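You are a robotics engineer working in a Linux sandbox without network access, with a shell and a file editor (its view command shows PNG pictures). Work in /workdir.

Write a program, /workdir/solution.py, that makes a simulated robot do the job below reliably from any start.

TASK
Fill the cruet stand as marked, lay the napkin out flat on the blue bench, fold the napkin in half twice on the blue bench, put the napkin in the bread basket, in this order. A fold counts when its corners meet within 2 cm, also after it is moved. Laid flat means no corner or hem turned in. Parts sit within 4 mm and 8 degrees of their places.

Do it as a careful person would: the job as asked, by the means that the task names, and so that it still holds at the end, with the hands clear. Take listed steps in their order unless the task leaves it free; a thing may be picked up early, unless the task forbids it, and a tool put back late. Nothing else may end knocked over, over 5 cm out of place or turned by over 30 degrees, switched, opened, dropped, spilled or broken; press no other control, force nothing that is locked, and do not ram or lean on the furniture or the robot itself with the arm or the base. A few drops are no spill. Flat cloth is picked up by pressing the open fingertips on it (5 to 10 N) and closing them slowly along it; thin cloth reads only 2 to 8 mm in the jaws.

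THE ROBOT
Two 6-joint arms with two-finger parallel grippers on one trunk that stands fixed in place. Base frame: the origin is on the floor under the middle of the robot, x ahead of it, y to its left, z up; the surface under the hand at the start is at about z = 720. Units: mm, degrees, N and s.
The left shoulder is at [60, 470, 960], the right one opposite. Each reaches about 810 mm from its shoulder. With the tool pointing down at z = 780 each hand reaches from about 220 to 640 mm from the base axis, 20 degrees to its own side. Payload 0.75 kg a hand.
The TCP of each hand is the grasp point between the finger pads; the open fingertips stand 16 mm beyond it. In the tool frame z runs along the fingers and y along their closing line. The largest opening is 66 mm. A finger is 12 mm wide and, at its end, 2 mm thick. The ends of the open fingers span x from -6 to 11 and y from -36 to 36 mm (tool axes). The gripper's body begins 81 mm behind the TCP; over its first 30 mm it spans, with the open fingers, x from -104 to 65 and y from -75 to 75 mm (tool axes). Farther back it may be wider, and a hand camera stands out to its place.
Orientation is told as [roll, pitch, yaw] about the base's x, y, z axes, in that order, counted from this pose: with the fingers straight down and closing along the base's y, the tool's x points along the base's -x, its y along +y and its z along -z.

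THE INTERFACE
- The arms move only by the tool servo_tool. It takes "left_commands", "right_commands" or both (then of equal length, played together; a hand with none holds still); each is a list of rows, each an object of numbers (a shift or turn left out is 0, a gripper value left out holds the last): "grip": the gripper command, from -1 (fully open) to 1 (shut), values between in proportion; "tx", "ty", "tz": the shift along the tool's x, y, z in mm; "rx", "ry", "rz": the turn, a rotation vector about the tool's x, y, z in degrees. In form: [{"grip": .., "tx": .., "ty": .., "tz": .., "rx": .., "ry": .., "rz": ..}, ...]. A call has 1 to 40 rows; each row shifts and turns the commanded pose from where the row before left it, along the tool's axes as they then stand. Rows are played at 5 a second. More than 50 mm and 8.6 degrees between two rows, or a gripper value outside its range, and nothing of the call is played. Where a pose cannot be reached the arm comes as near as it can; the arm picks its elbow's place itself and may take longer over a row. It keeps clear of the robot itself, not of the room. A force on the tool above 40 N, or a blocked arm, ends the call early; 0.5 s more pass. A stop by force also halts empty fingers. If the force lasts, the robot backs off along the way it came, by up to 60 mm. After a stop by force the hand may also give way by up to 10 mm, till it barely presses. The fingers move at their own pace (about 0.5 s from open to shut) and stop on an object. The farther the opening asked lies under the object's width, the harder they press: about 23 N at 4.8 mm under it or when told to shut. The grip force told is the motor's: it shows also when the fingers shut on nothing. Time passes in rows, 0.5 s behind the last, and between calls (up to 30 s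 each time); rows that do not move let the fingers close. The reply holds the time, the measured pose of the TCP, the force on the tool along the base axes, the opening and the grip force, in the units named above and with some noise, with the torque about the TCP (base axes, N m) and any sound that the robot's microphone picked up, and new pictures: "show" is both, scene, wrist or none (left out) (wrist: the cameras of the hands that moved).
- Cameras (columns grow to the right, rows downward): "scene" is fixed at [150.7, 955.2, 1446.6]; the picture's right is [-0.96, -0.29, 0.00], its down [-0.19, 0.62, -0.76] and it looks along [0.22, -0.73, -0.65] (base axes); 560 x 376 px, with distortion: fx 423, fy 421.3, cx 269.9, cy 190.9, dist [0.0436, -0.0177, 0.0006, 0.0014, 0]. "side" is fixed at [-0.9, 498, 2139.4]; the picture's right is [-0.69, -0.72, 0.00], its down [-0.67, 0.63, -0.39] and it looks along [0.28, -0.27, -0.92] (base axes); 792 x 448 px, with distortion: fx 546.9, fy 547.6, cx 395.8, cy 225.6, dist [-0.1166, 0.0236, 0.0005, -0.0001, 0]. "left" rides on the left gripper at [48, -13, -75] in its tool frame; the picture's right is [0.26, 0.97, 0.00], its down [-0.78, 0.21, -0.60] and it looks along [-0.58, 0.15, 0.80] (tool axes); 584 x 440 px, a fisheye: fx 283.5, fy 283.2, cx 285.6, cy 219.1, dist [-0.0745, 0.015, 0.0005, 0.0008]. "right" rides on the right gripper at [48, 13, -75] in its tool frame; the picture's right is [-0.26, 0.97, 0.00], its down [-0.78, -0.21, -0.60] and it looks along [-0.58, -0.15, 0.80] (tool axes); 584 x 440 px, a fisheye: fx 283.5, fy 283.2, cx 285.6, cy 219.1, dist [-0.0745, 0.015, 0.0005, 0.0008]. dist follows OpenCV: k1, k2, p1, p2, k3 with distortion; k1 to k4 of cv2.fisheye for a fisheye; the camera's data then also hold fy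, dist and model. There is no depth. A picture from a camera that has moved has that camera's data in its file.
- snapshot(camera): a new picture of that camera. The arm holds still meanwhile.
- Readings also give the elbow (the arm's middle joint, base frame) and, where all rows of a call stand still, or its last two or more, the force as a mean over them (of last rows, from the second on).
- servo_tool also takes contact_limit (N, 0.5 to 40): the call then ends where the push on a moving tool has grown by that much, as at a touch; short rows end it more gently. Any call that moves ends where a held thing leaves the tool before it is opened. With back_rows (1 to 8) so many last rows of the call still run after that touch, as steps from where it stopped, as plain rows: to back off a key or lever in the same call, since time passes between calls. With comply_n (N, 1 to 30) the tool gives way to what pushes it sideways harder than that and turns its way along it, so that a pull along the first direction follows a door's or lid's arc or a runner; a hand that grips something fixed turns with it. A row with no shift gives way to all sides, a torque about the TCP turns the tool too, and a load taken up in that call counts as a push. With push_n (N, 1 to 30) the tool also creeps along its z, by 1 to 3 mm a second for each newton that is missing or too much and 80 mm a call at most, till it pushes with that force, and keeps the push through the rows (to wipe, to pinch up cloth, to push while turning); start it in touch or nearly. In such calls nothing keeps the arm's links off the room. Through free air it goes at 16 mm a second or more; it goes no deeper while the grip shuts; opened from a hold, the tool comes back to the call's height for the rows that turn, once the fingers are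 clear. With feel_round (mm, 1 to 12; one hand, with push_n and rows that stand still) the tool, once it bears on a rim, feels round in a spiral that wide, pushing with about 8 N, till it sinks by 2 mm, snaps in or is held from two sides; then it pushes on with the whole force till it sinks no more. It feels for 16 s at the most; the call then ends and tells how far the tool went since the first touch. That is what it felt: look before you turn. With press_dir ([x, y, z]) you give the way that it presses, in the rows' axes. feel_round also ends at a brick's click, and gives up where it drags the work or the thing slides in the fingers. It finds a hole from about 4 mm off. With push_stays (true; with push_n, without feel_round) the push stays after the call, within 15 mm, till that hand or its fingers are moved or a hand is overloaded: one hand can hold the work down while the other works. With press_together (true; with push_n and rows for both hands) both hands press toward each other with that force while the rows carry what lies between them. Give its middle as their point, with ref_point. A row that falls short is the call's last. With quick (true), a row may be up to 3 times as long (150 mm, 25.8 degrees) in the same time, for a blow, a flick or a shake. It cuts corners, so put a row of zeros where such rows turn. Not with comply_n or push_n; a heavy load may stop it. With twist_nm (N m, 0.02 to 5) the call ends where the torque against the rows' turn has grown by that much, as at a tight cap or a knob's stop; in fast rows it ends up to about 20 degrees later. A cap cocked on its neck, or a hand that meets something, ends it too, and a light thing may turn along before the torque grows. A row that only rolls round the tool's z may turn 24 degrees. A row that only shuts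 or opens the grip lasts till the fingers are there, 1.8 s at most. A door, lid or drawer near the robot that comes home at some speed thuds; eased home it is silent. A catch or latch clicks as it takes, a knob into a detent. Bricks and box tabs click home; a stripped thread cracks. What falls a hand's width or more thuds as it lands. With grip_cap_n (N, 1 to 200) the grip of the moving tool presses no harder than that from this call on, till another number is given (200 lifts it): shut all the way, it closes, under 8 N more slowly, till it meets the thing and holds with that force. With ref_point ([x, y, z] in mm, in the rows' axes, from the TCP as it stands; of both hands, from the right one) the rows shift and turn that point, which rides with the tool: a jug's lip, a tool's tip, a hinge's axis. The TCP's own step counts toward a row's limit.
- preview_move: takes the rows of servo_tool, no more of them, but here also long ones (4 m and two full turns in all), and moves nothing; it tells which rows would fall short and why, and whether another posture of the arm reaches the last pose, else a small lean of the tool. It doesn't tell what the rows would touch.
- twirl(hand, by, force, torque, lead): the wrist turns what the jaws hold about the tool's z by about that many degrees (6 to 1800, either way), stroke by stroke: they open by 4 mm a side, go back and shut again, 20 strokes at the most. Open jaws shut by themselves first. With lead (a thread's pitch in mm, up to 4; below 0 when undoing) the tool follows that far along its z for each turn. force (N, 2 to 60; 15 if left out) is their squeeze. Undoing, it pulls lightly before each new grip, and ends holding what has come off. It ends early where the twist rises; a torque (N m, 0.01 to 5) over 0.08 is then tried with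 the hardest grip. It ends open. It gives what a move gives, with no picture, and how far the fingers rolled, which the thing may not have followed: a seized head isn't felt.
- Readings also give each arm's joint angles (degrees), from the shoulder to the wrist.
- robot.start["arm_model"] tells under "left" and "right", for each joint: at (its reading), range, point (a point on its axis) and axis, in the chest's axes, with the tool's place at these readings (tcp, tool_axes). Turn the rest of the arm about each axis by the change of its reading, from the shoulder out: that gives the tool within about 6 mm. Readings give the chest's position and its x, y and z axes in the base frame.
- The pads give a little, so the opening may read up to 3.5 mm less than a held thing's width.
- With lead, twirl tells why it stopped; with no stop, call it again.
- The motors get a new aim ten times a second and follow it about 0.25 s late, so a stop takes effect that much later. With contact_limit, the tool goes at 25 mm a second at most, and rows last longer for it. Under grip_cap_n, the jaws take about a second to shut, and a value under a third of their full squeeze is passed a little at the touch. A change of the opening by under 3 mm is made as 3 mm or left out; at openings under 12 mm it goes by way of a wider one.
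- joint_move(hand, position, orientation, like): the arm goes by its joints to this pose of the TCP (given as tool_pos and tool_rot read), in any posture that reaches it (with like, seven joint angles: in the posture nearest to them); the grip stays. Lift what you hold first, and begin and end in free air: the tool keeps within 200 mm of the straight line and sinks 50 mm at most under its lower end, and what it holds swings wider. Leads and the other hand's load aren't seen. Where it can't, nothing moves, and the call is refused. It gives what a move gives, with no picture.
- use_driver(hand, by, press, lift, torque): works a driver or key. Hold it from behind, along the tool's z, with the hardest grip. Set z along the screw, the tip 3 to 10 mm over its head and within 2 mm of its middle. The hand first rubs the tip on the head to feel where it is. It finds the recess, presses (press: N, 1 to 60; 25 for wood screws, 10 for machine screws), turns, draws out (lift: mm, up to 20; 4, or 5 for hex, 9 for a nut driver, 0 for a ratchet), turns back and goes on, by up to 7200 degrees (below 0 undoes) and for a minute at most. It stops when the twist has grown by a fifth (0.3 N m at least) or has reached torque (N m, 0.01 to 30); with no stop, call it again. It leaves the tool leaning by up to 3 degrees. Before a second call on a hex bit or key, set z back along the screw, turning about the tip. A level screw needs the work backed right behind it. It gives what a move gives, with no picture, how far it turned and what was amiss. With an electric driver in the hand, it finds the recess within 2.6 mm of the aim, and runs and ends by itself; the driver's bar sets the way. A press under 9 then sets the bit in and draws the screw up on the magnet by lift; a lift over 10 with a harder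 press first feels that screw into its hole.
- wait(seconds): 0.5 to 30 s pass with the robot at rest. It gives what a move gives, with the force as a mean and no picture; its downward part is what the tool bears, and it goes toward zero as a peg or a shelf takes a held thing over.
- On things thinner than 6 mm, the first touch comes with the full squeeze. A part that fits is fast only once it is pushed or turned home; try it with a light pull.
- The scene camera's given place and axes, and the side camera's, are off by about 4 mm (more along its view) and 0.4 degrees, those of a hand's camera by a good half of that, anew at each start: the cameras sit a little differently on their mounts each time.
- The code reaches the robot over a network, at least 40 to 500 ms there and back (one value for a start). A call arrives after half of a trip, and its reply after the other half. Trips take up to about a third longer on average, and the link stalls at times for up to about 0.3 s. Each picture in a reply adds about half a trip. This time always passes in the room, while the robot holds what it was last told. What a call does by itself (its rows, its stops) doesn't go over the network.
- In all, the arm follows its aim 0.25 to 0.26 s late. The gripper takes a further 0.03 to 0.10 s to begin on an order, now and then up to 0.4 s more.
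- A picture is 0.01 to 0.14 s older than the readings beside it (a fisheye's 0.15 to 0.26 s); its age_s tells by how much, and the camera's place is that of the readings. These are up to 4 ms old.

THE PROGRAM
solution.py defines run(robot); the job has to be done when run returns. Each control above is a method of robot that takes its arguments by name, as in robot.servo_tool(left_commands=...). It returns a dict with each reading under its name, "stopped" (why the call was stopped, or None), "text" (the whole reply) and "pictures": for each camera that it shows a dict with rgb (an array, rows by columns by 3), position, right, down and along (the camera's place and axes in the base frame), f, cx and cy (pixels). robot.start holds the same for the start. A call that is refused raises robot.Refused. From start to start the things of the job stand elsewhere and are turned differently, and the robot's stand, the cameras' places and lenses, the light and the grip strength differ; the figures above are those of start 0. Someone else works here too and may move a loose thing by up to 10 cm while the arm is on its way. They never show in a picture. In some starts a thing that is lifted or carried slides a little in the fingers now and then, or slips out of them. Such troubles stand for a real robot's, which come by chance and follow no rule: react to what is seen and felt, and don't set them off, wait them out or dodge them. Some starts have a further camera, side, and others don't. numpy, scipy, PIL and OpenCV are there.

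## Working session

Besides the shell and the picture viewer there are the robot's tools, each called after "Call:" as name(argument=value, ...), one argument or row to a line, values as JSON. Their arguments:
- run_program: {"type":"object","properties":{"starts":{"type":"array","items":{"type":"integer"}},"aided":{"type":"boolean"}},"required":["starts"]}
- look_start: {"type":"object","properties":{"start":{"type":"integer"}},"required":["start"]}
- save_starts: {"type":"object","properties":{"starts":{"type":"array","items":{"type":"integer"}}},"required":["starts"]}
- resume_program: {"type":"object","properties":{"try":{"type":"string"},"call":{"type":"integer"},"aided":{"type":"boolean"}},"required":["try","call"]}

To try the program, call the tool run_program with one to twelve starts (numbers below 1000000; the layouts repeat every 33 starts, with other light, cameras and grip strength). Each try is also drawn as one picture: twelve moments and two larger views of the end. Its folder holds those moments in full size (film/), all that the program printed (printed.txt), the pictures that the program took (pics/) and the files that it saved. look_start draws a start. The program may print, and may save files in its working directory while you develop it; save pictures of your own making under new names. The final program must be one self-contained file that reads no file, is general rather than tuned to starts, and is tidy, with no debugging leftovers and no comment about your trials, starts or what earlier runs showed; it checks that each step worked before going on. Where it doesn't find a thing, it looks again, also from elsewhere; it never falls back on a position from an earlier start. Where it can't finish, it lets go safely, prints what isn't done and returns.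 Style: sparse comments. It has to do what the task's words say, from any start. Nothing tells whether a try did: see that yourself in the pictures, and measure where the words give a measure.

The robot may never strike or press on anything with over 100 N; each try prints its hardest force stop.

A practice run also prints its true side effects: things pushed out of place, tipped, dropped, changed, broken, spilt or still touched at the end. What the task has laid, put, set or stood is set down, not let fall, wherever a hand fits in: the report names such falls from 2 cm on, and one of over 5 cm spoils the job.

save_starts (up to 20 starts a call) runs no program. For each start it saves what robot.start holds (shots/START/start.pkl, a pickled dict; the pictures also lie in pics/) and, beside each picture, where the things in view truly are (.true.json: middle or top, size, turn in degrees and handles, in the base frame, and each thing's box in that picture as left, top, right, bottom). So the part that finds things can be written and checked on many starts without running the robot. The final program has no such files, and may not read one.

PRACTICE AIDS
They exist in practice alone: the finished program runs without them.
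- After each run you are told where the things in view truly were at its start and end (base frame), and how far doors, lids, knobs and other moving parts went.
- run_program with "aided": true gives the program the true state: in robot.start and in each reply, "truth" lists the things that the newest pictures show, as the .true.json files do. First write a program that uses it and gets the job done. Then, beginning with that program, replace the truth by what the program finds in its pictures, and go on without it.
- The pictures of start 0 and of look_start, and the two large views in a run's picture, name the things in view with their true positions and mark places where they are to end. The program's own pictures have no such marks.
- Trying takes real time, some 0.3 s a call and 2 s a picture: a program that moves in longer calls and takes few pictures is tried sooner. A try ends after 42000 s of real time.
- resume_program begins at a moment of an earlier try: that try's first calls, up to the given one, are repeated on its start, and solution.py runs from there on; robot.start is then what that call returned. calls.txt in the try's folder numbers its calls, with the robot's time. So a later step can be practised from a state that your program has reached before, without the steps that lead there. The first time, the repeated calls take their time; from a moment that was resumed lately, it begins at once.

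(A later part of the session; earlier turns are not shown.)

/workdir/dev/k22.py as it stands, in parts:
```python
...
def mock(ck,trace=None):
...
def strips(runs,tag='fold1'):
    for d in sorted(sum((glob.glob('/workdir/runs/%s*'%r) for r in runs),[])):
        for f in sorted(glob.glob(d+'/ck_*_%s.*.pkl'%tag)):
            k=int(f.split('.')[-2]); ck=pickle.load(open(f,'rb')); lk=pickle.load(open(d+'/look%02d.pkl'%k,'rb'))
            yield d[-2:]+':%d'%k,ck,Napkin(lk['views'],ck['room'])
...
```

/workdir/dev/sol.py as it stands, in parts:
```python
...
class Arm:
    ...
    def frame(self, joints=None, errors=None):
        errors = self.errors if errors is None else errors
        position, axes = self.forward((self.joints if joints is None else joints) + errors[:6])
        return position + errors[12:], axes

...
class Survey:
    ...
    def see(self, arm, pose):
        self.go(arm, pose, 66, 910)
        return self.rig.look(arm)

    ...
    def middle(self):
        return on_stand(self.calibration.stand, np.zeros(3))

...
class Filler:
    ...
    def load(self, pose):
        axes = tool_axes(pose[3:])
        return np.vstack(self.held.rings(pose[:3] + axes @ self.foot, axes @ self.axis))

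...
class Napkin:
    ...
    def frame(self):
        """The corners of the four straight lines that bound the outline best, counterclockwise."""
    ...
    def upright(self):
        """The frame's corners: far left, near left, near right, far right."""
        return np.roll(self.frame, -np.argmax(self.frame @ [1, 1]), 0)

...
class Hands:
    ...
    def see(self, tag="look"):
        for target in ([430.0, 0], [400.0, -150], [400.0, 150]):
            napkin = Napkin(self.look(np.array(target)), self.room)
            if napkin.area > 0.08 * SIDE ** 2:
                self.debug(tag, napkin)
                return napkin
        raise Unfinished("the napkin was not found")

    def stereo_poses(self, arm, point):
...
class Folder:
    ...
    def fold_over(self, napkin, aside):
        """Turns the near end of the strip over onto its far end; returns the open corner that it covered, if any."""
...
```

```bash
cd /workdir/dev; cat > k26.py <<'E'
from k22 import *
for name,ck,N in strips(['136_start52','135_start41']):
    if name not in('52:24','41:7','41:27'): continue
    fr=N.frame.copy(); mid=N.middle.copy()
    for c in (405,418,430,440):
        d=np.array([c-fr[:,0].mean(),0]); N.__dict__['frame']=fr+d; N.middle=mid+d
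        g,H,K,W=mock(ck)
        with contextlib.redirect_stdout(io.StringIO()):
            try:
                for k in (2,3):
                    for p in H.stereo_poses(g.right,N.upright[k]): H.survey.see(g.right,p)
                K.fold_over(N,0)
            except Exception as e: print(e,file=sys.stderr)
        print(name,c,round(ck['room'].ledge[0]),N.upright[2:,0].round(),{k:v.round().astype(int)[[0,2]].tolist() for k,v in W.items()})
E
time python3 k26.py; python3 - <<'E'
from devkit import *
L=[]
for d in sorted(glob.glob('/workdir/runs/1[0-9][0-9]_*')):
    f=glob.glob(d+'/ck_*_room*.pkl')
    if f: r=pickle.load(open(f[0],'rb'))['room']; L.append((d[-2:],round(r.ledge[0]),round(r.front)))
print(L)
E
```

```text
41:27 405 766 [237. 572.] {'go': [13, 34], 'take_end': [27, 5], 'take_hems': [23, 5], 'slide_in': [29, 2], 'unload': [23, 27], 'clamp': [28, -6], 'take_crease': [36, 14], 'tauten': [31, 6], 'fold_over': [9, 4], 'let_go': [7, 14], 'withdraw': [17, 72]}
41:27 418 766 [250. 585.] {'go': [8, 34], 'take_end': [25, 5], 'take_hems': [22, 5], 'slide_in': [28, 2], 'unload': [22, 28], 'clamp': [28, -6], 'take_crease': [35, 21], 'tauten': [30, 6], 'fold_over': [6, 14], 'let_go': [5, 14], 'withdraw': [16, 82]}
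41:27 430 766 [262. 597.] {'go': [21, 34], 'take_end': [30, 5], 'take_hems': [21, 5], 'slide_in': [28, 2], 'unload': [22, 28], 'clamp': [28, -6], 'take_crease': [35, 20], 'tauten': [30, 6], 'fold_over': [4, 15], 'let_go': [2, 14], 'withdraw': [15, 89]}
41:27 440 766 [272. 607.] {'go': [20, 34], 'take_end': [29, 5], 'take_hems': [20, 5], 'slide_in': [27, 2], 'unload': [21, 28], 'clamp': [27, -6], 'take_crease': [34, 20], 'tauten': [29, 6], 'fold_over': [1, 15], 'let_go': [-1, 14], 'withdraw': [14, 94]}
41:7 405 766 [239. 574.] {'go': [10, 34], 'take_end': [25, 5], 'take_hems': [23, 5], 'slide_in': [29, 2], 'unload': [24, 28], 'clamp': [28, -6], 'take_crease': [36, 12], 'tauten': [31, 6], 'fold_over': [7, 1], 'let_go': [6, 14], 'withdraw': [17, 77]}
41:7 418 766 [252. 587.] {'go': [22, 34], 'take_end': [30, 5], 'take_hems': [23, 5], 'slide_in': [28, 2], 'unload': [23, 28], 'clamp': [28, -6], 'take_crease': [35, 19], 'tauten': [30, 6], 'fold_over': [5, 15], 'let_go': [3, 14], 'withdraw': [16, 86]}
41:7 430 766 [264. 599.] {'go': [20, 34], 'take_end': [29, 5], 'take_hems': [22, 5], 'slide_in': [27, 2], 'unload': [22, 28], 'clamp': [27, -6], 'take_crease': [35, 18], 'tauten': [30, 6], 'fold_over': [2, 16], 'let_go': [0, 14], 'withdraw': [15, 88]}
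41:7 440 766 [274. 609.] {'go': [18, 34], 'take_end': [28, 5], 'take_hems': [21, 5], 'slide_in': [27, 2], 'unload': [21, 28], 'clamp': [27, -6], 'take_crease': [34, 18], 'tauten': [29, 6], 'fold_over': [-2, 16], 'let_go': [-4, 14], 'withdraw': [13, 90]}
52:24 405 714 [235. 577.] {'go': [12, 34], 'take_end': [26, 5], 'take_hems': [24, 5], 'slide_in': [29, 2], 'unload': [24, 28], 'clamp': [28, -6], 'take_crease': [36, 16], 'tauten': [31, 6], 'fold_over': [9, 8], 'let_go': [7, 14], 'withdraw': [19, 68]}
52:24 418 714 [248. 590.] {'go': [7, 34], 'take_end': [24, 5], 'take_hems': [23, 5], 'slide_in': [28, 2], 'unload': [23, 28], 'clamp': [28, -6], 'take_crease': [36, 21], 'tauten': [31, 6], 'fold_over': [6, 14], 'let_go': [4, 14], 'withdraw': [18, 76]}
52:24 430 714 [260. 602.] {'go': [21, 34], 'take_end': [29, 5], 'take_hems': [22, 5], 'slide_in': [27, 2], 'unload': [23, 28], 'clamp': [27, -6], 'take_crease': [35, 21], 'tauten': [30, 6], 'fold_over': [4, 16], 'let_go': [2, 14], 'withdraw': [16, 85]}
52:24 440 714 [270. 612.] {'go': [19, 34], 'take_end': [29, 5], 'take_hems': [21, 5], 'slide_in': [27, 2], 'unload': [22, 28], 'clamp': [27, -6], 'take_crease': [35, 21], 'tauten': [30, 6], 'fold_over': [1, 11], 'let_go': [-1, 14], 'withdraw': [15, 90]}
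[('24', 670, 181), ('25', 666, 181), ('28', 718, 181), ('29', 716, 181), ('31', 716, 181), ('32', 718, 181), ('34', 718, 181), ('36', 768, 228), ('37', 668, 181), ('40', 716, 181), ('43', 718, 181), ('45', 712, 181), ('35', 718, 181), ('38', 764, 224), ('41', 766, 226), ('44', 722, 182), ('46', 660, 181), ('60', 664, 181), ('47', 764, 224), ('48', 762, 222), ('49', 664, 181), ('51', 710, 181), ('52', 714, 181)]
real	0m12.105s
user	0m11.529s
sys	0m0.246s
```

```bash
cd /workdir/dev; for d in ../runs/13[56]_start*; do echo -n "${d: -2} "; grep -E "^(lag |left |clamp |under |mouth)|RESULT fold2|JUDGE" $d/out.txt | sed -E 's/([0-9]\.[0-9])[0-9]+/\1/g; s/the .*//; s/clamp ([0-9.]+) .*/C\1/; s/mouth \[.*\]/\n   M/; s/under /u/; s/lag /L/' | tr '\n' ' ' | sed 's/   M/\n   M/g'; echo; done | cut -c1-330
```

```text
35 JUDGE [[2.0, 0.0], [2.0, 3.7], [0.3, 0.0]] 4.2  
   M 59.7 7.7 C1.9 u0.0 C1.9 L12 -1.6 L5 3.2 L-2 8.6 u0.0 left 17.0 RESULT fold2 18 True  JUDGE [[10.1, 0.0], [14.9, 9.4]] 17.6 RESULT fold2 18 False  C0.0 C0.0 C0.0 JUDGE [[1.4, 7.8], [3.1, 5.9], [2.5, 0.0]] 8.4  
   M 62.3 3.3 C2.2 u0.0 C1.9 L12 -1.2 L5 3.6 L-2 9.1 u0.0 left 27.5 RESULT fold2 41 False  
38 
41 JUDGE [[1.0, 1.0], [14.4, 0.8], [2.1, 0.0]] 14.4  
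   M 50.7 5.9 C2.0 u0.0 C1.7 L12 1.7 L5 -1.0 L-2 -0.4 L-9 0.4 L-16 4.5 u0.0 left -16.3 RESULT fold2 17 True  JUDGE [[11.1, 1.0], [17.9, 0.8]] 17.9 RESULT fold2 17 False  C2.1 JUDGE [[7.8, 1.0], [17.9, 0.8]] 17.9 JUDGE [[4.3, 0.0], [1.2, 5.8], [0.7, 0.0]] 7.2  
   M 39.9 11.5 C1.8 u0.0 C1.5 L12 -1.5 L5 -3.0 L-2 -0.5 L-9 3.8 L-16 7.8 u0.0 left 8.2 RESULT fold2 28 False  JUDGE [[0.0, 10.2], [7.0, 7.7], [1.7, 0.0]] 12.4  
   M 37.2 4.6 C2.0 u0.0 C2.0 L12 -3.0 L5 1.6 L-2 6.3 u0.0 left 17.2 RESULT fold2 26 True  JUDGE [[14.2, 10.2], [11.0, 11.9]] 18.5 RESULT fold2 26 False  C2.1 JUDGE [[4.0, 10.5], [11.0, 11.9]] 16.2 
44 
46 
60 JUDGE [[2.9, 2.0], [2.0, 1.5], [-3.4, 0.0]] 3.5  
   M 56.8 2.3  
   M 56.4 2.3  
   M 61.0 1.5 C2.0 u0.0 C1.8 L12 -1.5 L5 2.9 L-2 6.8 u0.0 left 26.9 RESULT fold2 81 False  JUDGE [[1.3, 24.2], [1.7, 18.1], [-4.1, 0.0]] 24.2  
   M 73.0 3.8 C1.8 u0.0 C1.8 L12 -0.9 L5 -2.0 L-2 2.7 L-9 7.2 u0.0 left -7.5 RESULT fold2 18 True  JUDGE [[10.3, 24.2], [12.2, 18.1]] 27.1 RESULT fold2 18 False  C2.2 JUDGE [[6.2, 39.7], [12.2, 18.1]] 41.5 
47 JUDGE [[6.6, 5.5], [1.3, 4.1], [3.5, 0.0]] 8.6  
   M 14.8 13.2 C1.5 u0.0 C8.4 L12 -2.2 L5 -3.5 L-2 -2.4 L-9 -3.4 L-16 -0.3 u0.0 left -10.0 RESULT fold2 176 False  
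48 
49 
50 
51 JUDGE [[1.0, 0.0], [0.0, 7.1], [0.4, 0.0]] 7.2  
   M 52.0 10.9 JUDGE [[0.0, 9.1], [1.0, 6.8], [-0.7, 0.0]] 9.1  
   M 51.2 4.0 C1.5 u0.7 JUDGE [[0.0, 5.8], [0.0, 4.4], [-0.7, 0.0]] 5.8  
   M 54.1 5.3 
52 JUDGE [[4.1, 0.0], [3.2, 1.0], [0.6, 0.0]] 4.2  
   M 37.6 7.2 C2.0 u0.0 C2.0 L12 1.4 L5 5.7 u0.0 left 24.9 RESULT fold2 25 False  JUDGE [[22.7, 0.0], [6.2, 23.1]] 32.4 RESULT fold2 25 False  C7.3 JUDGE [[19.0, 0.0], [6.2, 23.1]] 29.9 
```

```bash
cd /workdir/dev; cat k12.py; python3 k12.py 135 | cut -c1-420; python3 k12.py 136 | cut -c1-420; python3 k12.py 120 | cut -c1-320
```

```text
"""tip heights through the flatten sequence; * = pinched in the step before, u = unfurled"""
import sys,glob,re,ast,numpy as np
for f in sorted(sum((glob.glob('/workdir/runs/%s_*/out.txt'%r) for r in sys.argv[1:]),[])):
    rows=[[],[],[],[],[]]; oc=None; mark=['']*4; step=''
    for l in open(f):
        l=re.sub(r'^\[\[?.*\] (?=[a-z])','',l) if l.startswith('[') else l
        m=re.match(r' *(\d+) pic(\d+) (look|fold1) (\[\[.*?\]\]) ([\d.]+)',l)
        if m:
            oc=np.array(ast.literal_eval(m[4]),float); op=float(m[5])
            rows[4].append(('|F' if m[3]=='fold1' else step+'%d'%(100*op)))
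            for k in range(4):
                d=np.linalg.norm(oc[k]-oc[[k-1,(k+1)%4]],axis=1); short=330-d.max()
                rows[k].append(mark[k]+('%d'%oc[k,2]+('-%d'%short if short>9 else '') if op>.68 else '%d'%oc[k,2] if m[3]=='fold1' else ''))
            mark=['']*4; step=''
        elif oc is not None and l.startswith(('spread','trail [','unfurl')):
            pts=[p for p,_ in ast.literal_eval(re.search(r'\[\(.*\)\]',l)[0])] if l[0]=='s' else [list(map(float,re.search(r'\[(.*?)\]',l)[1].split()))]
            for p in pts:
                d=np.linalg.norm(oc[:,:2]-p,axis=1); k=d.argmin()
                if l[0]=='u': mark[k]='u'
                elif d[k]<45: mark[k]='*' if d[k]<12 else '+'
            step='F' if 'FLIP' in l else l[0].upper()
        elif l.startswith('smooth'): step='s'
    print(f.split('/')[3]); w=[max(len(r[i]) for r in rows)+1 for i in range(len(rows[4]))]
    for r in rows[::-1]: print(''.join(c.rjust(n) for c,n in zip(r,w)))
135_start35
 19 T39   S73 S97 |F 27 44 S47   S95 U95 |F 27 46
      + +1-20   1  2               4   4  3      
            1  *2  4           *3-10   3  1      
            4  *3  4           25-14 u15  1      
         3-20   1  3              *1   1  1      
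135_start38
 18 T38 S48   S97 U97 |F 47 34 S50 S52 S48 T34 S52 S95 U95 s96 |F 51 44   S91    U91    F74   U75 S95 |F 47 46 S42 S37 T36 S38
      +        *1   1  5                     *   +   9   9  13 10       *1-12   1-12   1-17 u1-15  *1  2         *   *        
          *     2   2  4                 *           1   1   1  1       +1-44   1-40  26-17 26-15  +5  4         *   *   +    
            14-21 u16  1                 *         +14 u15  15  1       10-26 u15-27 +16-12 16-12   1 12                      
          *    *1   1  1                            *1   1   1  1        1-12   1-12  *3-12  3-12   1  1                      
135_start41
 20 T34 S30 S30 T38  S77 S96 |F 26 43  S89 s93 |F 27 63  S77   S93 |F
      *   *   *       *1  +6  1          1   2  1         *1 *1-10  1
                       1   4  1       *2-9   3  1          7    *3  3
                  * 1-27   1  5       *1-9   1  4       1-17     1  1
                       1  *1  6          2   2  1       5-14  1-10  1
135_start44
 19 T38   S69 S61 S63   S90   s95   U96    S93    U93   F80   S79    U79    S90   s95   s95   s97 |F 50 37 S48 S50 S48 T47    S74    U74 S95 |F 51 44
      + +1-38       + +1-33  1-34 u1-28   1-36  u1-31 15-18 18-22 u23-10 +20-39 24-20 23-16 24-16  1                       +23-27 u21-16  +9  8      
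         1-13   *      1-28  1-16  1-16  *1-36  u1-28  1-18  1-22   1-10  *1-25     1     1     1  9                         1-27   1-16  *6  7      
        19-13   +     14-28 14-16 14-16 +16-23 u15-16   *16  17-9   17-9      1     1     1     1  6         +       *   *   9-27  u8-33   3  1      
         1-38         *8-33  8-29  8-29   8-23   8-16    *6  18-9   18-9      1     1     1     1  9                 *       1-63   1-43   1  1      
135_start46
 16 T42 S27 T52  S98   U97   F77    U77    S77   S83   S95 |F 49 41 S50 S57    S94   U94   F75    U75    S97 |F 49 46 S57    S89    U89   s95   s95   s96   S97    U97  F75
      +   +     1-21 u1-21 15-30 u17-13 *12-21    13 *3-26  1             *   1-15 u1-14 10-33 u13-33 *16-12 17           +16-21 u16-12 16-15 17-13 18-11 18-15 u16-13 1-15
                  *1     1 *1-29   1-29  +8-48  1-53 20-20 25                 1-14    u1 19-33  19-33     *9  8                7      7    11     9    10    *7      7   *5
          *   *   *9     9 *4-29   4-29   3-48 38-53     1  3               *10-13    10    *6      6      1  1                1      1     1     1     1    *1      1   *8
                   1     1  1-30   1-13   1-21    *9    *1 17             *  *2-13  2-14    *9      8   1-15  5            *1-21   1-12     1     1     1     1      1 8-15
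135_start60
 27 T43   S86   U86 S96 |F 27 43 S40 S34 S37 T39 S68   U69   S95   F79 U79 S97 |F
            4     4  *7  1         *                  1-45     4    *6   6   3  3
        14-40 14-35   1  1         *           *     u1-34    *1  5-24   5  *3  3
        *1-14  u1-9   5  6                           u1-31 +1-25 16-24 u20  *6  1
            2    u2  *2  1                         * u1-31     2    *2   2   6 17
136_start47
 24 T56   S82  S93 s96 s97 s97 S98 85 S97 86 S97 84 S96 s98 |F 27 40 S61 S52 S44 T40 S62
         1-28  1-9   1   1   1  *3  3  *4  4  *3  3  *2   3  6         +   *       *    
      *  1-12   *1   1   1   1   1  1   1  1   1  1   1   1  8         *       *        
         1-12   *6   7   7   7   8  3   7  3   7  3   6   7  1             *   *        
        *2-25 12-9  10  11  10  *6  6  *6  6  *6  6  *6   6  5                         *
136_start48
 20 T41 S34 S32 T35 T39 S28 T37 S41 S43 T45  S79  S95   U94   F77    U76  S95   S92   U92  S94   U94    F75
                                  +   *     1-25 1-16 u1-18 11-18 u15-17   +7   7-9     7   *6     6 *14-26
          +   *   *       *   *       *      *13   11    11  1-18   1-17   *5   5-9     6   *1     1   9-21
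                                              *1   *3     3    *2      2 17-9 +1-33 u1-32 0-25 u1-26  15-21
                      *           *       *    1   *1     1    *3      3    6 *5-21  5-21    5     5 *32-26
136_start49
 20 T35   S73   U73 S94 s96 |F 51 36 S47 S49 S52 T30 S51  S92   U92   S81   S89   s94   s94  s95   S95   U95   F78   U78 S57 T30 S43
      + +1-16  1-19   1   1  2                             *6     6     6    *6     7     7    6     5     5 *9-14  9-11            
            1     1  *1   1  1                              4     4 *1-16 *6-10  8-14  8-13    6  5-11  5-11 *6-14 u9-11       *   +
            5     4  *2   2  2         *               + 1-32 u0-29 +3-42 10-23 10-15 10-14 10-9 *1-16 u1-21 15-12 u3-10   *        
         1-16 u1-19   1   1  1                             *1     1     1     1     1     1    1    *1     1  1-12  1-10   *        
136_start50





136_start51
 22 T34   S77  S98 s97  S92 U92 s97 |F 49 62  S83   U83  S95   U94   F76  U76   S94 U95 S98 |F |F 50
      * *1-12 1-10   1 1-11  u1   1  3         *8     8  *10    10    *8    8     1   1   1  3  1   
            1   *1   1    1   1   1  1          1     1   *1     1    *2    2     1   1   1  4  5   
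            5   *3   3   *2   2   2  1       1-21 u1-21 1-15 u1-15 10-14 u9-9    *7   7  *7  1  1   
        *4-12    1   1   *1   1   1  5       1-29  1-29 1-13  1-13  6-14  6-9 *3-13  u4  *6  1  1   
136_start52
 22 T35 S40 S46 S38 T31 S28    S71    U71    S89    U89  s92   s94  s93 S94 S95 |F
                            +16-36  13-35  *6-21   6-21 4-15 15-12 15-9  12  *4  1
                  *       * +18-49 u17-47  15-29  15-19   11 13-13   10  *2   3  5
              +   +          11-65 u11-62  11-24 u16-14   15    15   15 +13  15 15
          *   +       +      22-36  22-35 *16-21  16-14   15    16 16-9  17  *3  1
120_start34
 20 T45 S99 |F |F S49 S50 T39 S65   S81 S98 |F T39 S63  S93 s94 s95 s96 S93 s96 |F 26 T20
      *   1  3  3               *    10 *10  1           *8  10  10  10   9   9  1      +
         *2  4  4       *          2-13   3  4            2   3   3   3  *6   6  4       
         *2  2  9       *   *     28-13   1  3       * 1-12   1   1   1  *1   1  2       
          1  1  1               +    *5  *3  1           *4   3   2   2   3   3  1       
120_start36
 24 T35 S33 T31 T28 S39 S42 S44 T28 S46 S46 S67   S89   U89   s94   s95  s95 S97 |F |F S49 S60 S48 T34   S89 S97 s96 |F |F S46 S48 T31 S31 T34 S33 T34
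                          *               +   + +1-12    u1  1-11     1  1-9   1  7  8           *   * +5-57   1   1  3  1                            
      *   *           +   +           *            *2     2     3     3    3   3  1  1                 *1-26   1   1  4  4       *       *       +   +
                              *                     9     9     9     9    9  *9  9  9       *   *      7-15 *14  13 14 14                            
              *   *   +       *   *           + 29-43 29-44 23-11 24-11 24-9 *10 14  8       *         12-15  *6   7 11  5       *                    
120_start37
 19 T28 S41 S55   S95  s96 s97  s96   S96 s97 s97 s97 S98 |F T20 T31 T28 S42 S63 S96 U95 |F T25 T33 T39 S40   S77   U76 S24 T28
                22-17   23  23   22 21-10  22  23  23  *4  9               *   * 1-9 1-9  1                     1     1   *    
      +   +   +    10    5   5    6    *8   9   8   8   8  1                   *  *1   2  1                  1-78  1-78        
          *        *8    8   8    8   *10  11  11  11  11  0               +      +1  u1  9               + +1-13 u1-11        
              * *9-11 9-14   8 8-12     6   7   7   7  *4  2                     1-9   1  1           *   +    *1     1   *    
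120_start40
 23 T44 S75 S97 |F T23 T21 T22 T25 S28 T27 S30 T47   S89    U89   s94 s95 U95 |F S44 S48 T27 S30 S55    S93    U93   s95 s95 s96  S96
      +  +1   1  1                               *    *4      4     5   5   5  4   *                      6      6     6   6   6   *3
          1  *2  2                   *       *     *1-46   1-41  1-12   1  u4  5   *                   6-13   6-13  6-10   8   7   *4
          3  *1  2                       *         23-21 u14-11 14-12  16  16  1               +     +13-20 u15-14 12-10  13  12 13-9
          2   2  1                                     1      1     1   1   1  5                         +1      1     1   1   1    1
120_start43
 24 T38 S35   S76  S95 U95 s94 s95 s97 S97 |F T40   S94   U94  s95  s96 F80 S97 |F |F T23 T26 T32 S33 S47 S65   S93   s92  s95  s94
             0-34 9-12  u8   8   8   8  *8  1         7     7    7    7  *9   7 10  8                            *1     1    2    2
                1   *6   6   6   6   6   6 13        11    11   11   11  *9   1  3  3                             1     1    1    1
                4   *1   1   1   1   1   1  3        *1     1    1    1   5  *3  1  1       +   *       *   *    12 12-10   12 12-9
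            *2-28    2   2   2   2   2  *2  1     +1-43 u1-41 1-38 1-29   7  *3  2  4                       * *1-33  1-31 1-19 2-17
120_start45
 25 T36   S75   S97 |F T22 T22 T39 S59   S94   U94   F76 U76 S95 |F |F |F S49 S51 T36 S41 S33 T28 S39   S95    U94   s95 s96 s96   S90  U90 s94 s97 s96  S94 s97 |F |F
      + +1-27     8  8                    +2    u3    *5   5   3  6  6  6                             19-28 u11-14 11-11  12  12    *8    8   8   9   9   *4   5  1  1
            1    *1 12   *       *         4     4   *10  10   1  2  1  1                             24-11  24-11  24-9  20  20 *1-17 1-17   8   4   5   *5   5  1  1
            3    *1  3                  1-16 u1-15 10-11 u13 *12  1  1  1       *                     +3-11   3-11   3-9   4   4  4-18 4-18   4   4   4 4-12   4  8  1
         2-27 12-10  1               + *1-11  1-11  5-11   5  *3  1  1  1       *           *       + +1-30   1-20  1-15   1   1     1   u1   1   1   1    1   1  1  1
```

```bash
cd /workdir/dev; cat k11.py; python3 k11.py 135 | grep o: | cut -c1-200;  for r in 122 123 124 125 126 127 128 129 130 131 132 133 134; do python3 k11.py $r | grep o: | cut -c1-200; done
```

```text
"""fold 2 stages: top pair minus bottom pair"""
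import sys,glob,re,ast,numpy as np
for f in sorted(sum((glob.glob('/workdir/runs/%s_*/out.txt'%r)+glob.glob('/workdir/runs/%s_*/printed.txt'%r) for r in sys.argv[1:]),[])):
    near=None
    for l in open(f):
        m=re.match(r' *(\d+) (pic\d+ )?(\w+) (\[\[.*?\]\])',l)
        if l.startswith(('corner','left ','aim')): print(l.strip().replace('corner ','c')[:22],end=' ')
        if not m: continue
        oc=np.array(ast.literal_eval(m[4])); t=m[3]
        if t=='fold1': near=oc[:,0]<400; b0=oc[~near].mean(0); print('\n',f.split('/')[3],m[2],end=' ')
        elif t in('over','laid','fold2') and near is not None and near.sum()==2:
            print(t[0]+':',(oc[near].mean(0)-oc[~near].mean(0)).round().astype(int)[:2],end=' ')
            if t!='laid': print('b',(oc[~near].mean(0)-b0).round().astype(int)[:2],end=' ')
            if t=='fold2': print('gap',int(np.linalg.norm(oc[:,None]-oc,axis=2).max()),end=' '); near=None
print()
 135_start35 pic4  c[1.5 0.5] c[ 0.5 21.5] c[-5.5 10.5] o: [-4 18] b [-12  -3] c[7. 3.] c[ 9.5 -1.5] left 17.03093764744452 l: [ 6 10] l: [ 3 11] f: [  9 -10] b [-12  -4] gap 17 
 135_start35 pic26  c[2.  3.5] c[-1. 19.] c[-2.5 21.5] o: [-11  16] b [-15  -3] c[2.  7.5] c[14. -1.] left 27.55440701296369 l: [0 2] l: [-2 -6] f: [  6 -18] b [-20   6] gap 41 aim 127 0.99 aim 99 0.9
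 135_start41 pic7  c[1.5 3. ] c[ 0.  25.5] c[-4.5  9. ] o: [-3  7] b [-14  -4] c[ 4.5 -2. ] c[10.5 -1.5] left -16.3514805342767 l: [-1  6] l: [3 6] f: [ 4 -6] b [-14  -6] gap 17 
 135_start41 pic27  c[1.5 4. ] c[ 5.  24.5] c[-5.5  4.5] o: [ 2 23] b [-14  -2] c[2.5 0. ] c[ 11.5 -19.5] left 8.262746962698786 l: [0 0] l: [ 2 -6] f: [  4 -14] b [-14  -3] gap 28 
 135_start41 pic41  c[2.5 6.5] c[ 6.  24.5] c[-2.5 11.5] o: [-2 16] b [-11  -2] c[9.  1.5] c[ 14.5 -19.5] left 17.20363676375403 l: [-6 -2] l: [-4 -5] f: [  5 -16] b [-10  -3] gap 26 aim 119 0.95 aim 
 135_start60 pic5  c[0.5 3.5] c[11. 30.] c[-4. -4.] o: [ 6 28] b [-22 -10] c[10.5  8. ] c[ 17.  -19.5] left 26.92683800020045 l: [6 2] l: [2 2] f: [-22 -16] b [-22 -10] gap 81 
 135_start60 pic29  c[ 5. 11.] c[-0.5 18.5] c[-3.  -2.5] o: [-4  6] b [-14  -3] c[ 2.5 -5.5] c[12.5  5. ] left -7.52607306024916 l: [-9 12] l: [-4  8] f: [-4 -8] b [-12  -2] gap 17 
 124_start34 pic0  o: [-8 12] b [-7 -5] l: [-18  18] f: [-6 14] b [-8 -7] gap 59 
 125_start34 pic0  o: [-16   4] b [-2 -2] l: [-18   4] l: [-12   2] f: [ -6 -14] b [-1 -3] gap 19 
 127_start34 pic0  o: [-40  12] b [-4 -2] c7.0 1.0 c4.0 -0.5 l: [-24  14] l: [-24  14] f: [-28  -3] b [ 2 -1] gap 62 
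 128_start34 pic0  o: [-29   4] b [-6 -2] c16.5 1.0 c8.0 -1.5 l: [-6 26] l: [-8 26] f: [ 0 12] b [-6 -2] gap 26 
 131_start34 pic0  c[ 1.  -2.5] c[-11.5  19.5] c[0.  6.5] o: [-29   8] b [-8 -2] c[7.5 1. ] c[ 8.  -0.5] left 3.867435603392968 l: [-24   8] l: [-9  8] f: [-4  3] b [-8 -3] gap 12 
 133_start34 pic0  c[ 1.  -2.5] c[ 2.  20.5] c[-1.  5.] o: [-12  22] b [-13  -6] c[7. 2.] c[10.5 -3.5] left 6.988888947772907 l: [-8 20] l: [-9 18] f: [-2  2] b [-12  -6] gap 21 
```

```bash
cd /workdir/dev; sed -n '/def fill/,$p' parts/55_fill.py; sed -n '/^class Survey/,$p' parts/50_survey.py; grep -n "def spot" -A32 parts/40_things.py; grep -n "def ck" -A12 devkit.py; grep -n "def save" -A12 devkit.py
```

```text
    def fill(self, views):
        room = self.room
        self.search(views)
        for _ in range(45):
            try:
                if len(room.feet()) < len(CRUETS):
                    self.search([])
                self.make_way()
                fallen = min(room.lying, key=self.righted.count, default=None)
                cruet, *plan = [None] if fallen and self.righted.count(fallen) < 2 else self.next_move()
                if cruet:
                    self.move_cruet(cruet, *plan)
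                elif fallen and self.righted.count(fallen) < 10:
                    self.stand_up(fallen)
                else:
                    break
                if len(room.seated) == len(CRUETS):
                    self.inspect()
            except Mishap as mishap:
                print("mishap", mishap)
                self.recover()
            if len(room.seated) == len(CRUETS):
                return
        raise Unfinished("not in the cruet stand: " + ", ".join(c.name for c in CRUETS if c not in room.seated))


def opening(cruet):
    return min(66, 2 * cruet.radius + 18)


def shows(view, room, cruet):
    """Whether nothing known hides the cruet in this picture."""
    pixels = view.project(np.vstack(cruet.rings(room.loose[cruet], more=8)))
    return sample(room.hidden(view, but=cruet), pixels, 1).max() == 0
class Survey:
    """Finds the things and calibrates the arms on the stand."""

    def __init__(self, rig):
        self.rig, self.calibration = rig, Calibration(rig.arms)
        self.room = Room(self.calibration)

    def parking(self, arm):
        return np.array([380, arm.side * 520, 1080, 0, 0, 0.0])

    def go(self, arm, pose, width=None, floor=930):
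        """To a pose by a way that leads over everything on the bench."""
        route = [pose]
        if arm.goal[2] < floor - 5:
            route.insert(0, within_reach(arm, raised(arm.goal, floor - arm.goal[2]), 3))
        if pose[2] < floor - 5:
            route.insert(-1, within_reach(arm, raised(pose, floor - pose[2]), 3))
        self.rig.travel({arm: route}, 220, width and {arm: grip_for(width)})

    def park(self, arm):
        self.go(arm, self.parking(arm))

    def see(self, arm, pose):
        self.go(arm, pose, 66, 910)
        return self.rig.look(arm)

    def see_stand(self, view, around=None):
        around = self.room.stand if around is None else around
        sighting = sight_stand(view, around, self.room.hidden(view, stand=around))
        if sighting:
            self.calibration.add(sighting)
        return sighting

    def find_stand(self, around=None):
        left, around = self.rig.left, self.room.stand if around is None else around
        places = [(320, 330), (320, 130), (320, 530), (500, 330), (500, 130), (500, 530)]
        for x, y in ([] if around is None else [np.maximum(around[:2], (300, 0))]) + places:
            view = self.see(left, within_reach(left, viewpoint(left, [x, y, STAND_TOP], 0, 11.5 + (x - 320) / 12, 400)))
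            if self.see_stand(view, around):
                return view
        raise Unfinished("the cruet stand was not found")

    def calibrate(self, arm, poses, wanted):
        """Sees the stand in several postures."""
        views, seen = [], 0
        for pose in poses:
            if seen < wanted and in_reach(arm, pose, 8):
                views.append(self.see(arm, pose))
                seen += self.see_stand(views[-1]) is not None
        if seen < 4:
            raise Unfinished("the %s hand could not see the cruet stand" % arm.name)
        return views

    def middle(self):
        return on_stand(self.calibration.stand, np.zeros(3))

    def near_poses(self, arm):
        for yaw, slant, distance in [(80, 30, 300), (140, 15, 280), (20, 0, 270), (-60, 35, 320), (-120, 25, 300),
                                     (-170, 35, 380), (-90, 5, 270), (-30, 20, 300), (40, 20, 300)]:
            options = [viewpoint(arm, self.middle(), yaw, slant + more, distance + farther)
                       for farther in range(0, 301, 30) for more in (0, 8, 16, 24, -10)]
            yield from [pose for pose in options if in_reach(arm, pose, 15) and pose[2] > 915 and pose[0] > 215][:1]

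    def far_poses(self, arm):
        for azimuth, radius, z, roll in [(62, 540, 1130, 0), (68, 560, 1080, 40), (52, 560, 1090, 30),
                                         (45, 550, 1080, -25), (55, 500, 1170, -45), (66, 560, 1070, -30),
                                         (66, 500, 1200, 20), (56, 570, 1060, 0), (60, 530, 1140, 45)]:
            wrist = np.r_[arm.shoulder[:2] + radius * toward(azimuth), z]
            yield aimed(arm, wrist, self.middle(), roll)

    def overview(self, arm, target):
        line = target[:2] - arm.shoulder[:2]
        radius = np.clip(norm(line) - 200, 220, 510)
        wrist = arm.shoulder + np.r_[radius * unit(line), min(330, np.sqrt(580 ** 2 - radius ** 2))]
        return aimed(arm, wrist, at_height(arm.shoulder[:2] + max(norm(line) - 50, radius + 30) * unit(line), BENCH_Z), 0)

    def sweep(self, shift=0):
        """Pictures of the bench around the stand."""
        left, views = self.rig.left, []
        for x, across, yaw in [(400, 160, 30), (560, 130, 0), (620, -130, -15), (450, -170, -45)]:
            target = [x - shift / 2, self.room.stand[1] + across + np.sign(across) * shift, BENCH_Z]
            pose = viewpoint(left, target, yaw + shift / 4, 28, 400)
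            views.append(self.see(left, within_reach(left, np.r_[max(pose[0], 290), pose[1:]])))
        return views

    def see_basket(self):
        right, room = self.rig.right, self.room
        views = []
        for target in ([] if room.basket is None else [room.basket[:2]]) + [
                np.array([x, room.stand[1] + across]) for x, across in ((380, -580), (420, -440), (360, -720))]:
            views.append(self.see(right, self.overview(right, target)))
            found = find_basket(views[-2:], target)
            if found is not None:
                room.basket = found
                return views
        raise Unfinished("the bread basket was not found")

    def begin(self):
        """Calibrates both arms and finds the stand, the ledge and the basket; returns the left hand's pictures."""
        (left, right), room = self.rig.arms, self.room
        self.park(right)
        views = [self.find_stand()]
        views += self.calibrate(left, self.near_poses(left), 7)
        for _ in range(3):
            places = len(self.calibration.places)
            self.park(left)
            self.calibrate(right, self.far_poses(right), 6)
            self.park(right)
            views.append(self.find_stand())
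            if len(self.calibration.places) == places:
                break
            self.calibration.forget(right)
        views = [view.update() for view in views]
        for shift in (0, 80):
            views += self.sweep(shift)
            room.ledge = room.ledge or find_ledge(views[-4:] + self.see_basket())
            if room.ledge:
                self.park(right)
                return views
        raise Unfinished("the end of the bench was not found")


def within_reach(arm, pose, spare=10):
    """The pose, drawn toward the shoulder as far as needed."""
    inward = np.r_[unit(arm.shoulder[:2] - pose[:2]), np.zeros(4)]
    for back in range(0, 300, 10):
        if in_reach(arm, pose + back * inward, spare):
            return pose + back * inward
    return pose
81:def spot(cruet, views, room, low, high, step=5.0):
82-    """Where the cruet stands on the bench, or None."""
83-    feet = at_height(Grid(low, high, step).points, BENCH_Z)
84-    scores = upright_scores(cruet, views, feet)
85-    scores *= ((room.before_ledge(feet) > cruet.radius - 8) & (feet[..., 0] > room.front)
86-               & (from_block(feet, room.stand, STAND_HALF, STAND_TOP) > cruet.radius - 8))
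87-    best, found = 0.06, None
88-    for _ in range(3):
89-        cell = np.unravel_index(np.argmax(scores), scores.shape)
90-        if scores[cell] > 0.1:
91-            near = sorted(views, key=lambda view: norm(view.position - feet[cell]))[:7]
92-            foot, share = fit_cruet(cruet, near, feet[cell])
93-            if share > 0.5 and scores[cell] * share ** 2 > best:
94-                best, found = scores[cell] * share ** 2, foot
95-        scores[norm(feet - feet[cell]) < 30] = 0
96-    return found
97-
98-
99-def confirm(cruet, view, room, known):
100-    """Where the cruet stands, if its colours or its outline show near its known place."""
101-    found = spot(cruet, [view], room, known[:2] - 12, known[:2] + 13, 3)
102-    if found is None:
103-        foot, share = fit_cruet(cruet, [view], known)
104-        return foot if share > 0.75 and norm(foot - known) < 7 else None
105-    return found
106-
107-
108-def fit_cruet(cruet, views, foot, reaches=(6, 4, 3, 2)):
109-    """Fits an upright cruet's place and seeming radius to its outline; also tells what share of that was found."""
110-    images, masks = [smooth(view, 0.6) for view in views], [blind(view, 3) for view in views]
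111-    heights = np.linspace(3, cruet.wall - 12, 14)
112-    fit, share = np.zeros(3), 0
113-    shifted = lambda points, normals, x: points + np.r_[x[:2], 0] + x[2] * normals
--
165:def spot_lying(cruet, views, room, low, high):
166-    """The foot and the axis of the cruet where it seems to lie on its side, and how well that fits."""
167-    grid = Grid(low, high, 5.0)
168-    middles = at_height(grid.points, BENCH_Z + cruet.radius)
169-    likely = from_above(views, grid, BENCH_Z + cruet.radius, cruet.lit)[0]
170-    likely = (cv2.blur(likely, (5, 5)) - cv2.blur(likely, (21, 21))) * (
171-        (room.before_ledge(middles) > 8) & (middles[..., 0] > room.front + 10)
172-        & (from_block(middles, room.stand, STAND_HALF, STAND_TOP) > 8))
173-    middles = middles.reshape(-1, 3)[np.argsort(-likely.ravel())[:300]]
174-    headings = np.arange(0, 360, 15.0)
175-    for _ in range(2):
176-        axes = at_height(toward(headings).T, 0)
177-        scores = pose_scores(cruet, cruet.lit, views, middles[:, None] - cruet.wall / 2 * axes, axes)
178-        place, way = np.unravel_index(np.argmax(scores), scores.shape)
179-        weights = np.maximum(scores - 0.93 * scores.max(), 0) + 1e-12
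180-        weights *= (norm(middles - middles[place]) < 12)[:, None] * (axes @ axes[way] > 0.9)
181-        middle, axis = weights.sum(1) @ middles / weights.sum(), unit(weights.sum(0) @ axes)
182-        middles = middle + at_height(Grid((-9, -9), (9.1, 9.1), 1.5).points, 0).reshape(-1, 3)
183-        headings = heading(axis) + np.r_[-15:16:3, 165:196:3]
184-    return middle - cruet.wall / 2 * axis, axis, scores.max()
185-
186-
187-def bands(cruet, view, foot, axis):
188-    """How the colour changes up the near side of a cruet, each half millimetre."""
189-    heights = np.arange(cruet.wall - 25, cruet.height - 5 + 10 * (cruet.height < 100), 0.5)
190-    radii = cruet.radii(heights)
191-    near = unit(np.cross(axis, np.cross(view.position - foot, axis)))
192-    ways = np.array([turn(angle * axis) @ near for angle in range(-40, 41, 4)])
193-    points = foot + heights[:, None, None] * axis + radii[:, None, None] * ways
194-    colours = sample(np.log(smooth(view, 1.0) + 20), view.project(points))
195-    return np.median(colours[2:] - colours[:-2], 1)
196-
197-
163:    def ck(s,label):
164-        s.g.wait(0.5); s.label=label
165-        for sg,_ in s.S.calibration.sightings: sg.view.rgb=sg.view.rgb[:1,:1]; sg.view.__dict__.pop('tones',None)
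166-        save('ck_%.1f_%s.pkl'%(s.g.reply['time_s'],label),dict(arms=s.g.arms,cal=s.S.calibration,room=s.room,ref=s.ref,shifts=(s.M.stand_shift,s.M.basket_shift),label=label))
167-    def mark(s):
168-        if s.aided: s.ref=(s.room.stand.copy(),tru(s.g))
169-    def true(s,reply=None):
170-        if not s.aided: return None
171-        t=T(reply or {}).get('napkin')
172-        for c in s.g.fixed+['left','right']:
173-            t=t or T(s.g.robot.snapshot(camera=c)).get('napkin')
174-        s.t=t
175-        return inside(t['own_corners'],*s.ref) if t else None
6:def save(name,obj): pickle.dump(obj,open(name,'wb'))
7-def png(name,im): cv2.imwrite(name,np.ascontiguousarray(im[...,::-1]) if im.ndim==3 else im)
8-def inside(P,stand,Tr):
9-    t=Tr['cruet stand']; P=np.array(P,float)
10-    return (P-[*t['centre'][:2],0])@about_z(stand[2]-t['yaw']).T+[*stand[:2],0]
11-LOG=[]
12-def WHY(g): return ' / '.join(l for l in g.reply['text'].split('\n') if not l.startswith(('left_','right_','time_s','chest')))[:260]
13-def watch(g,limit=8):
14-    play=g.play
15-    def p(paths,grips=None,pressing=False,**k):
16-        st=play(paths,grips,pressing,**k)
17-        for a,path in paths.items():
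18-            e=a.pose()-path[-1]; LOG.append((a.name,len(path),st,pressing or bool(k),e))
```

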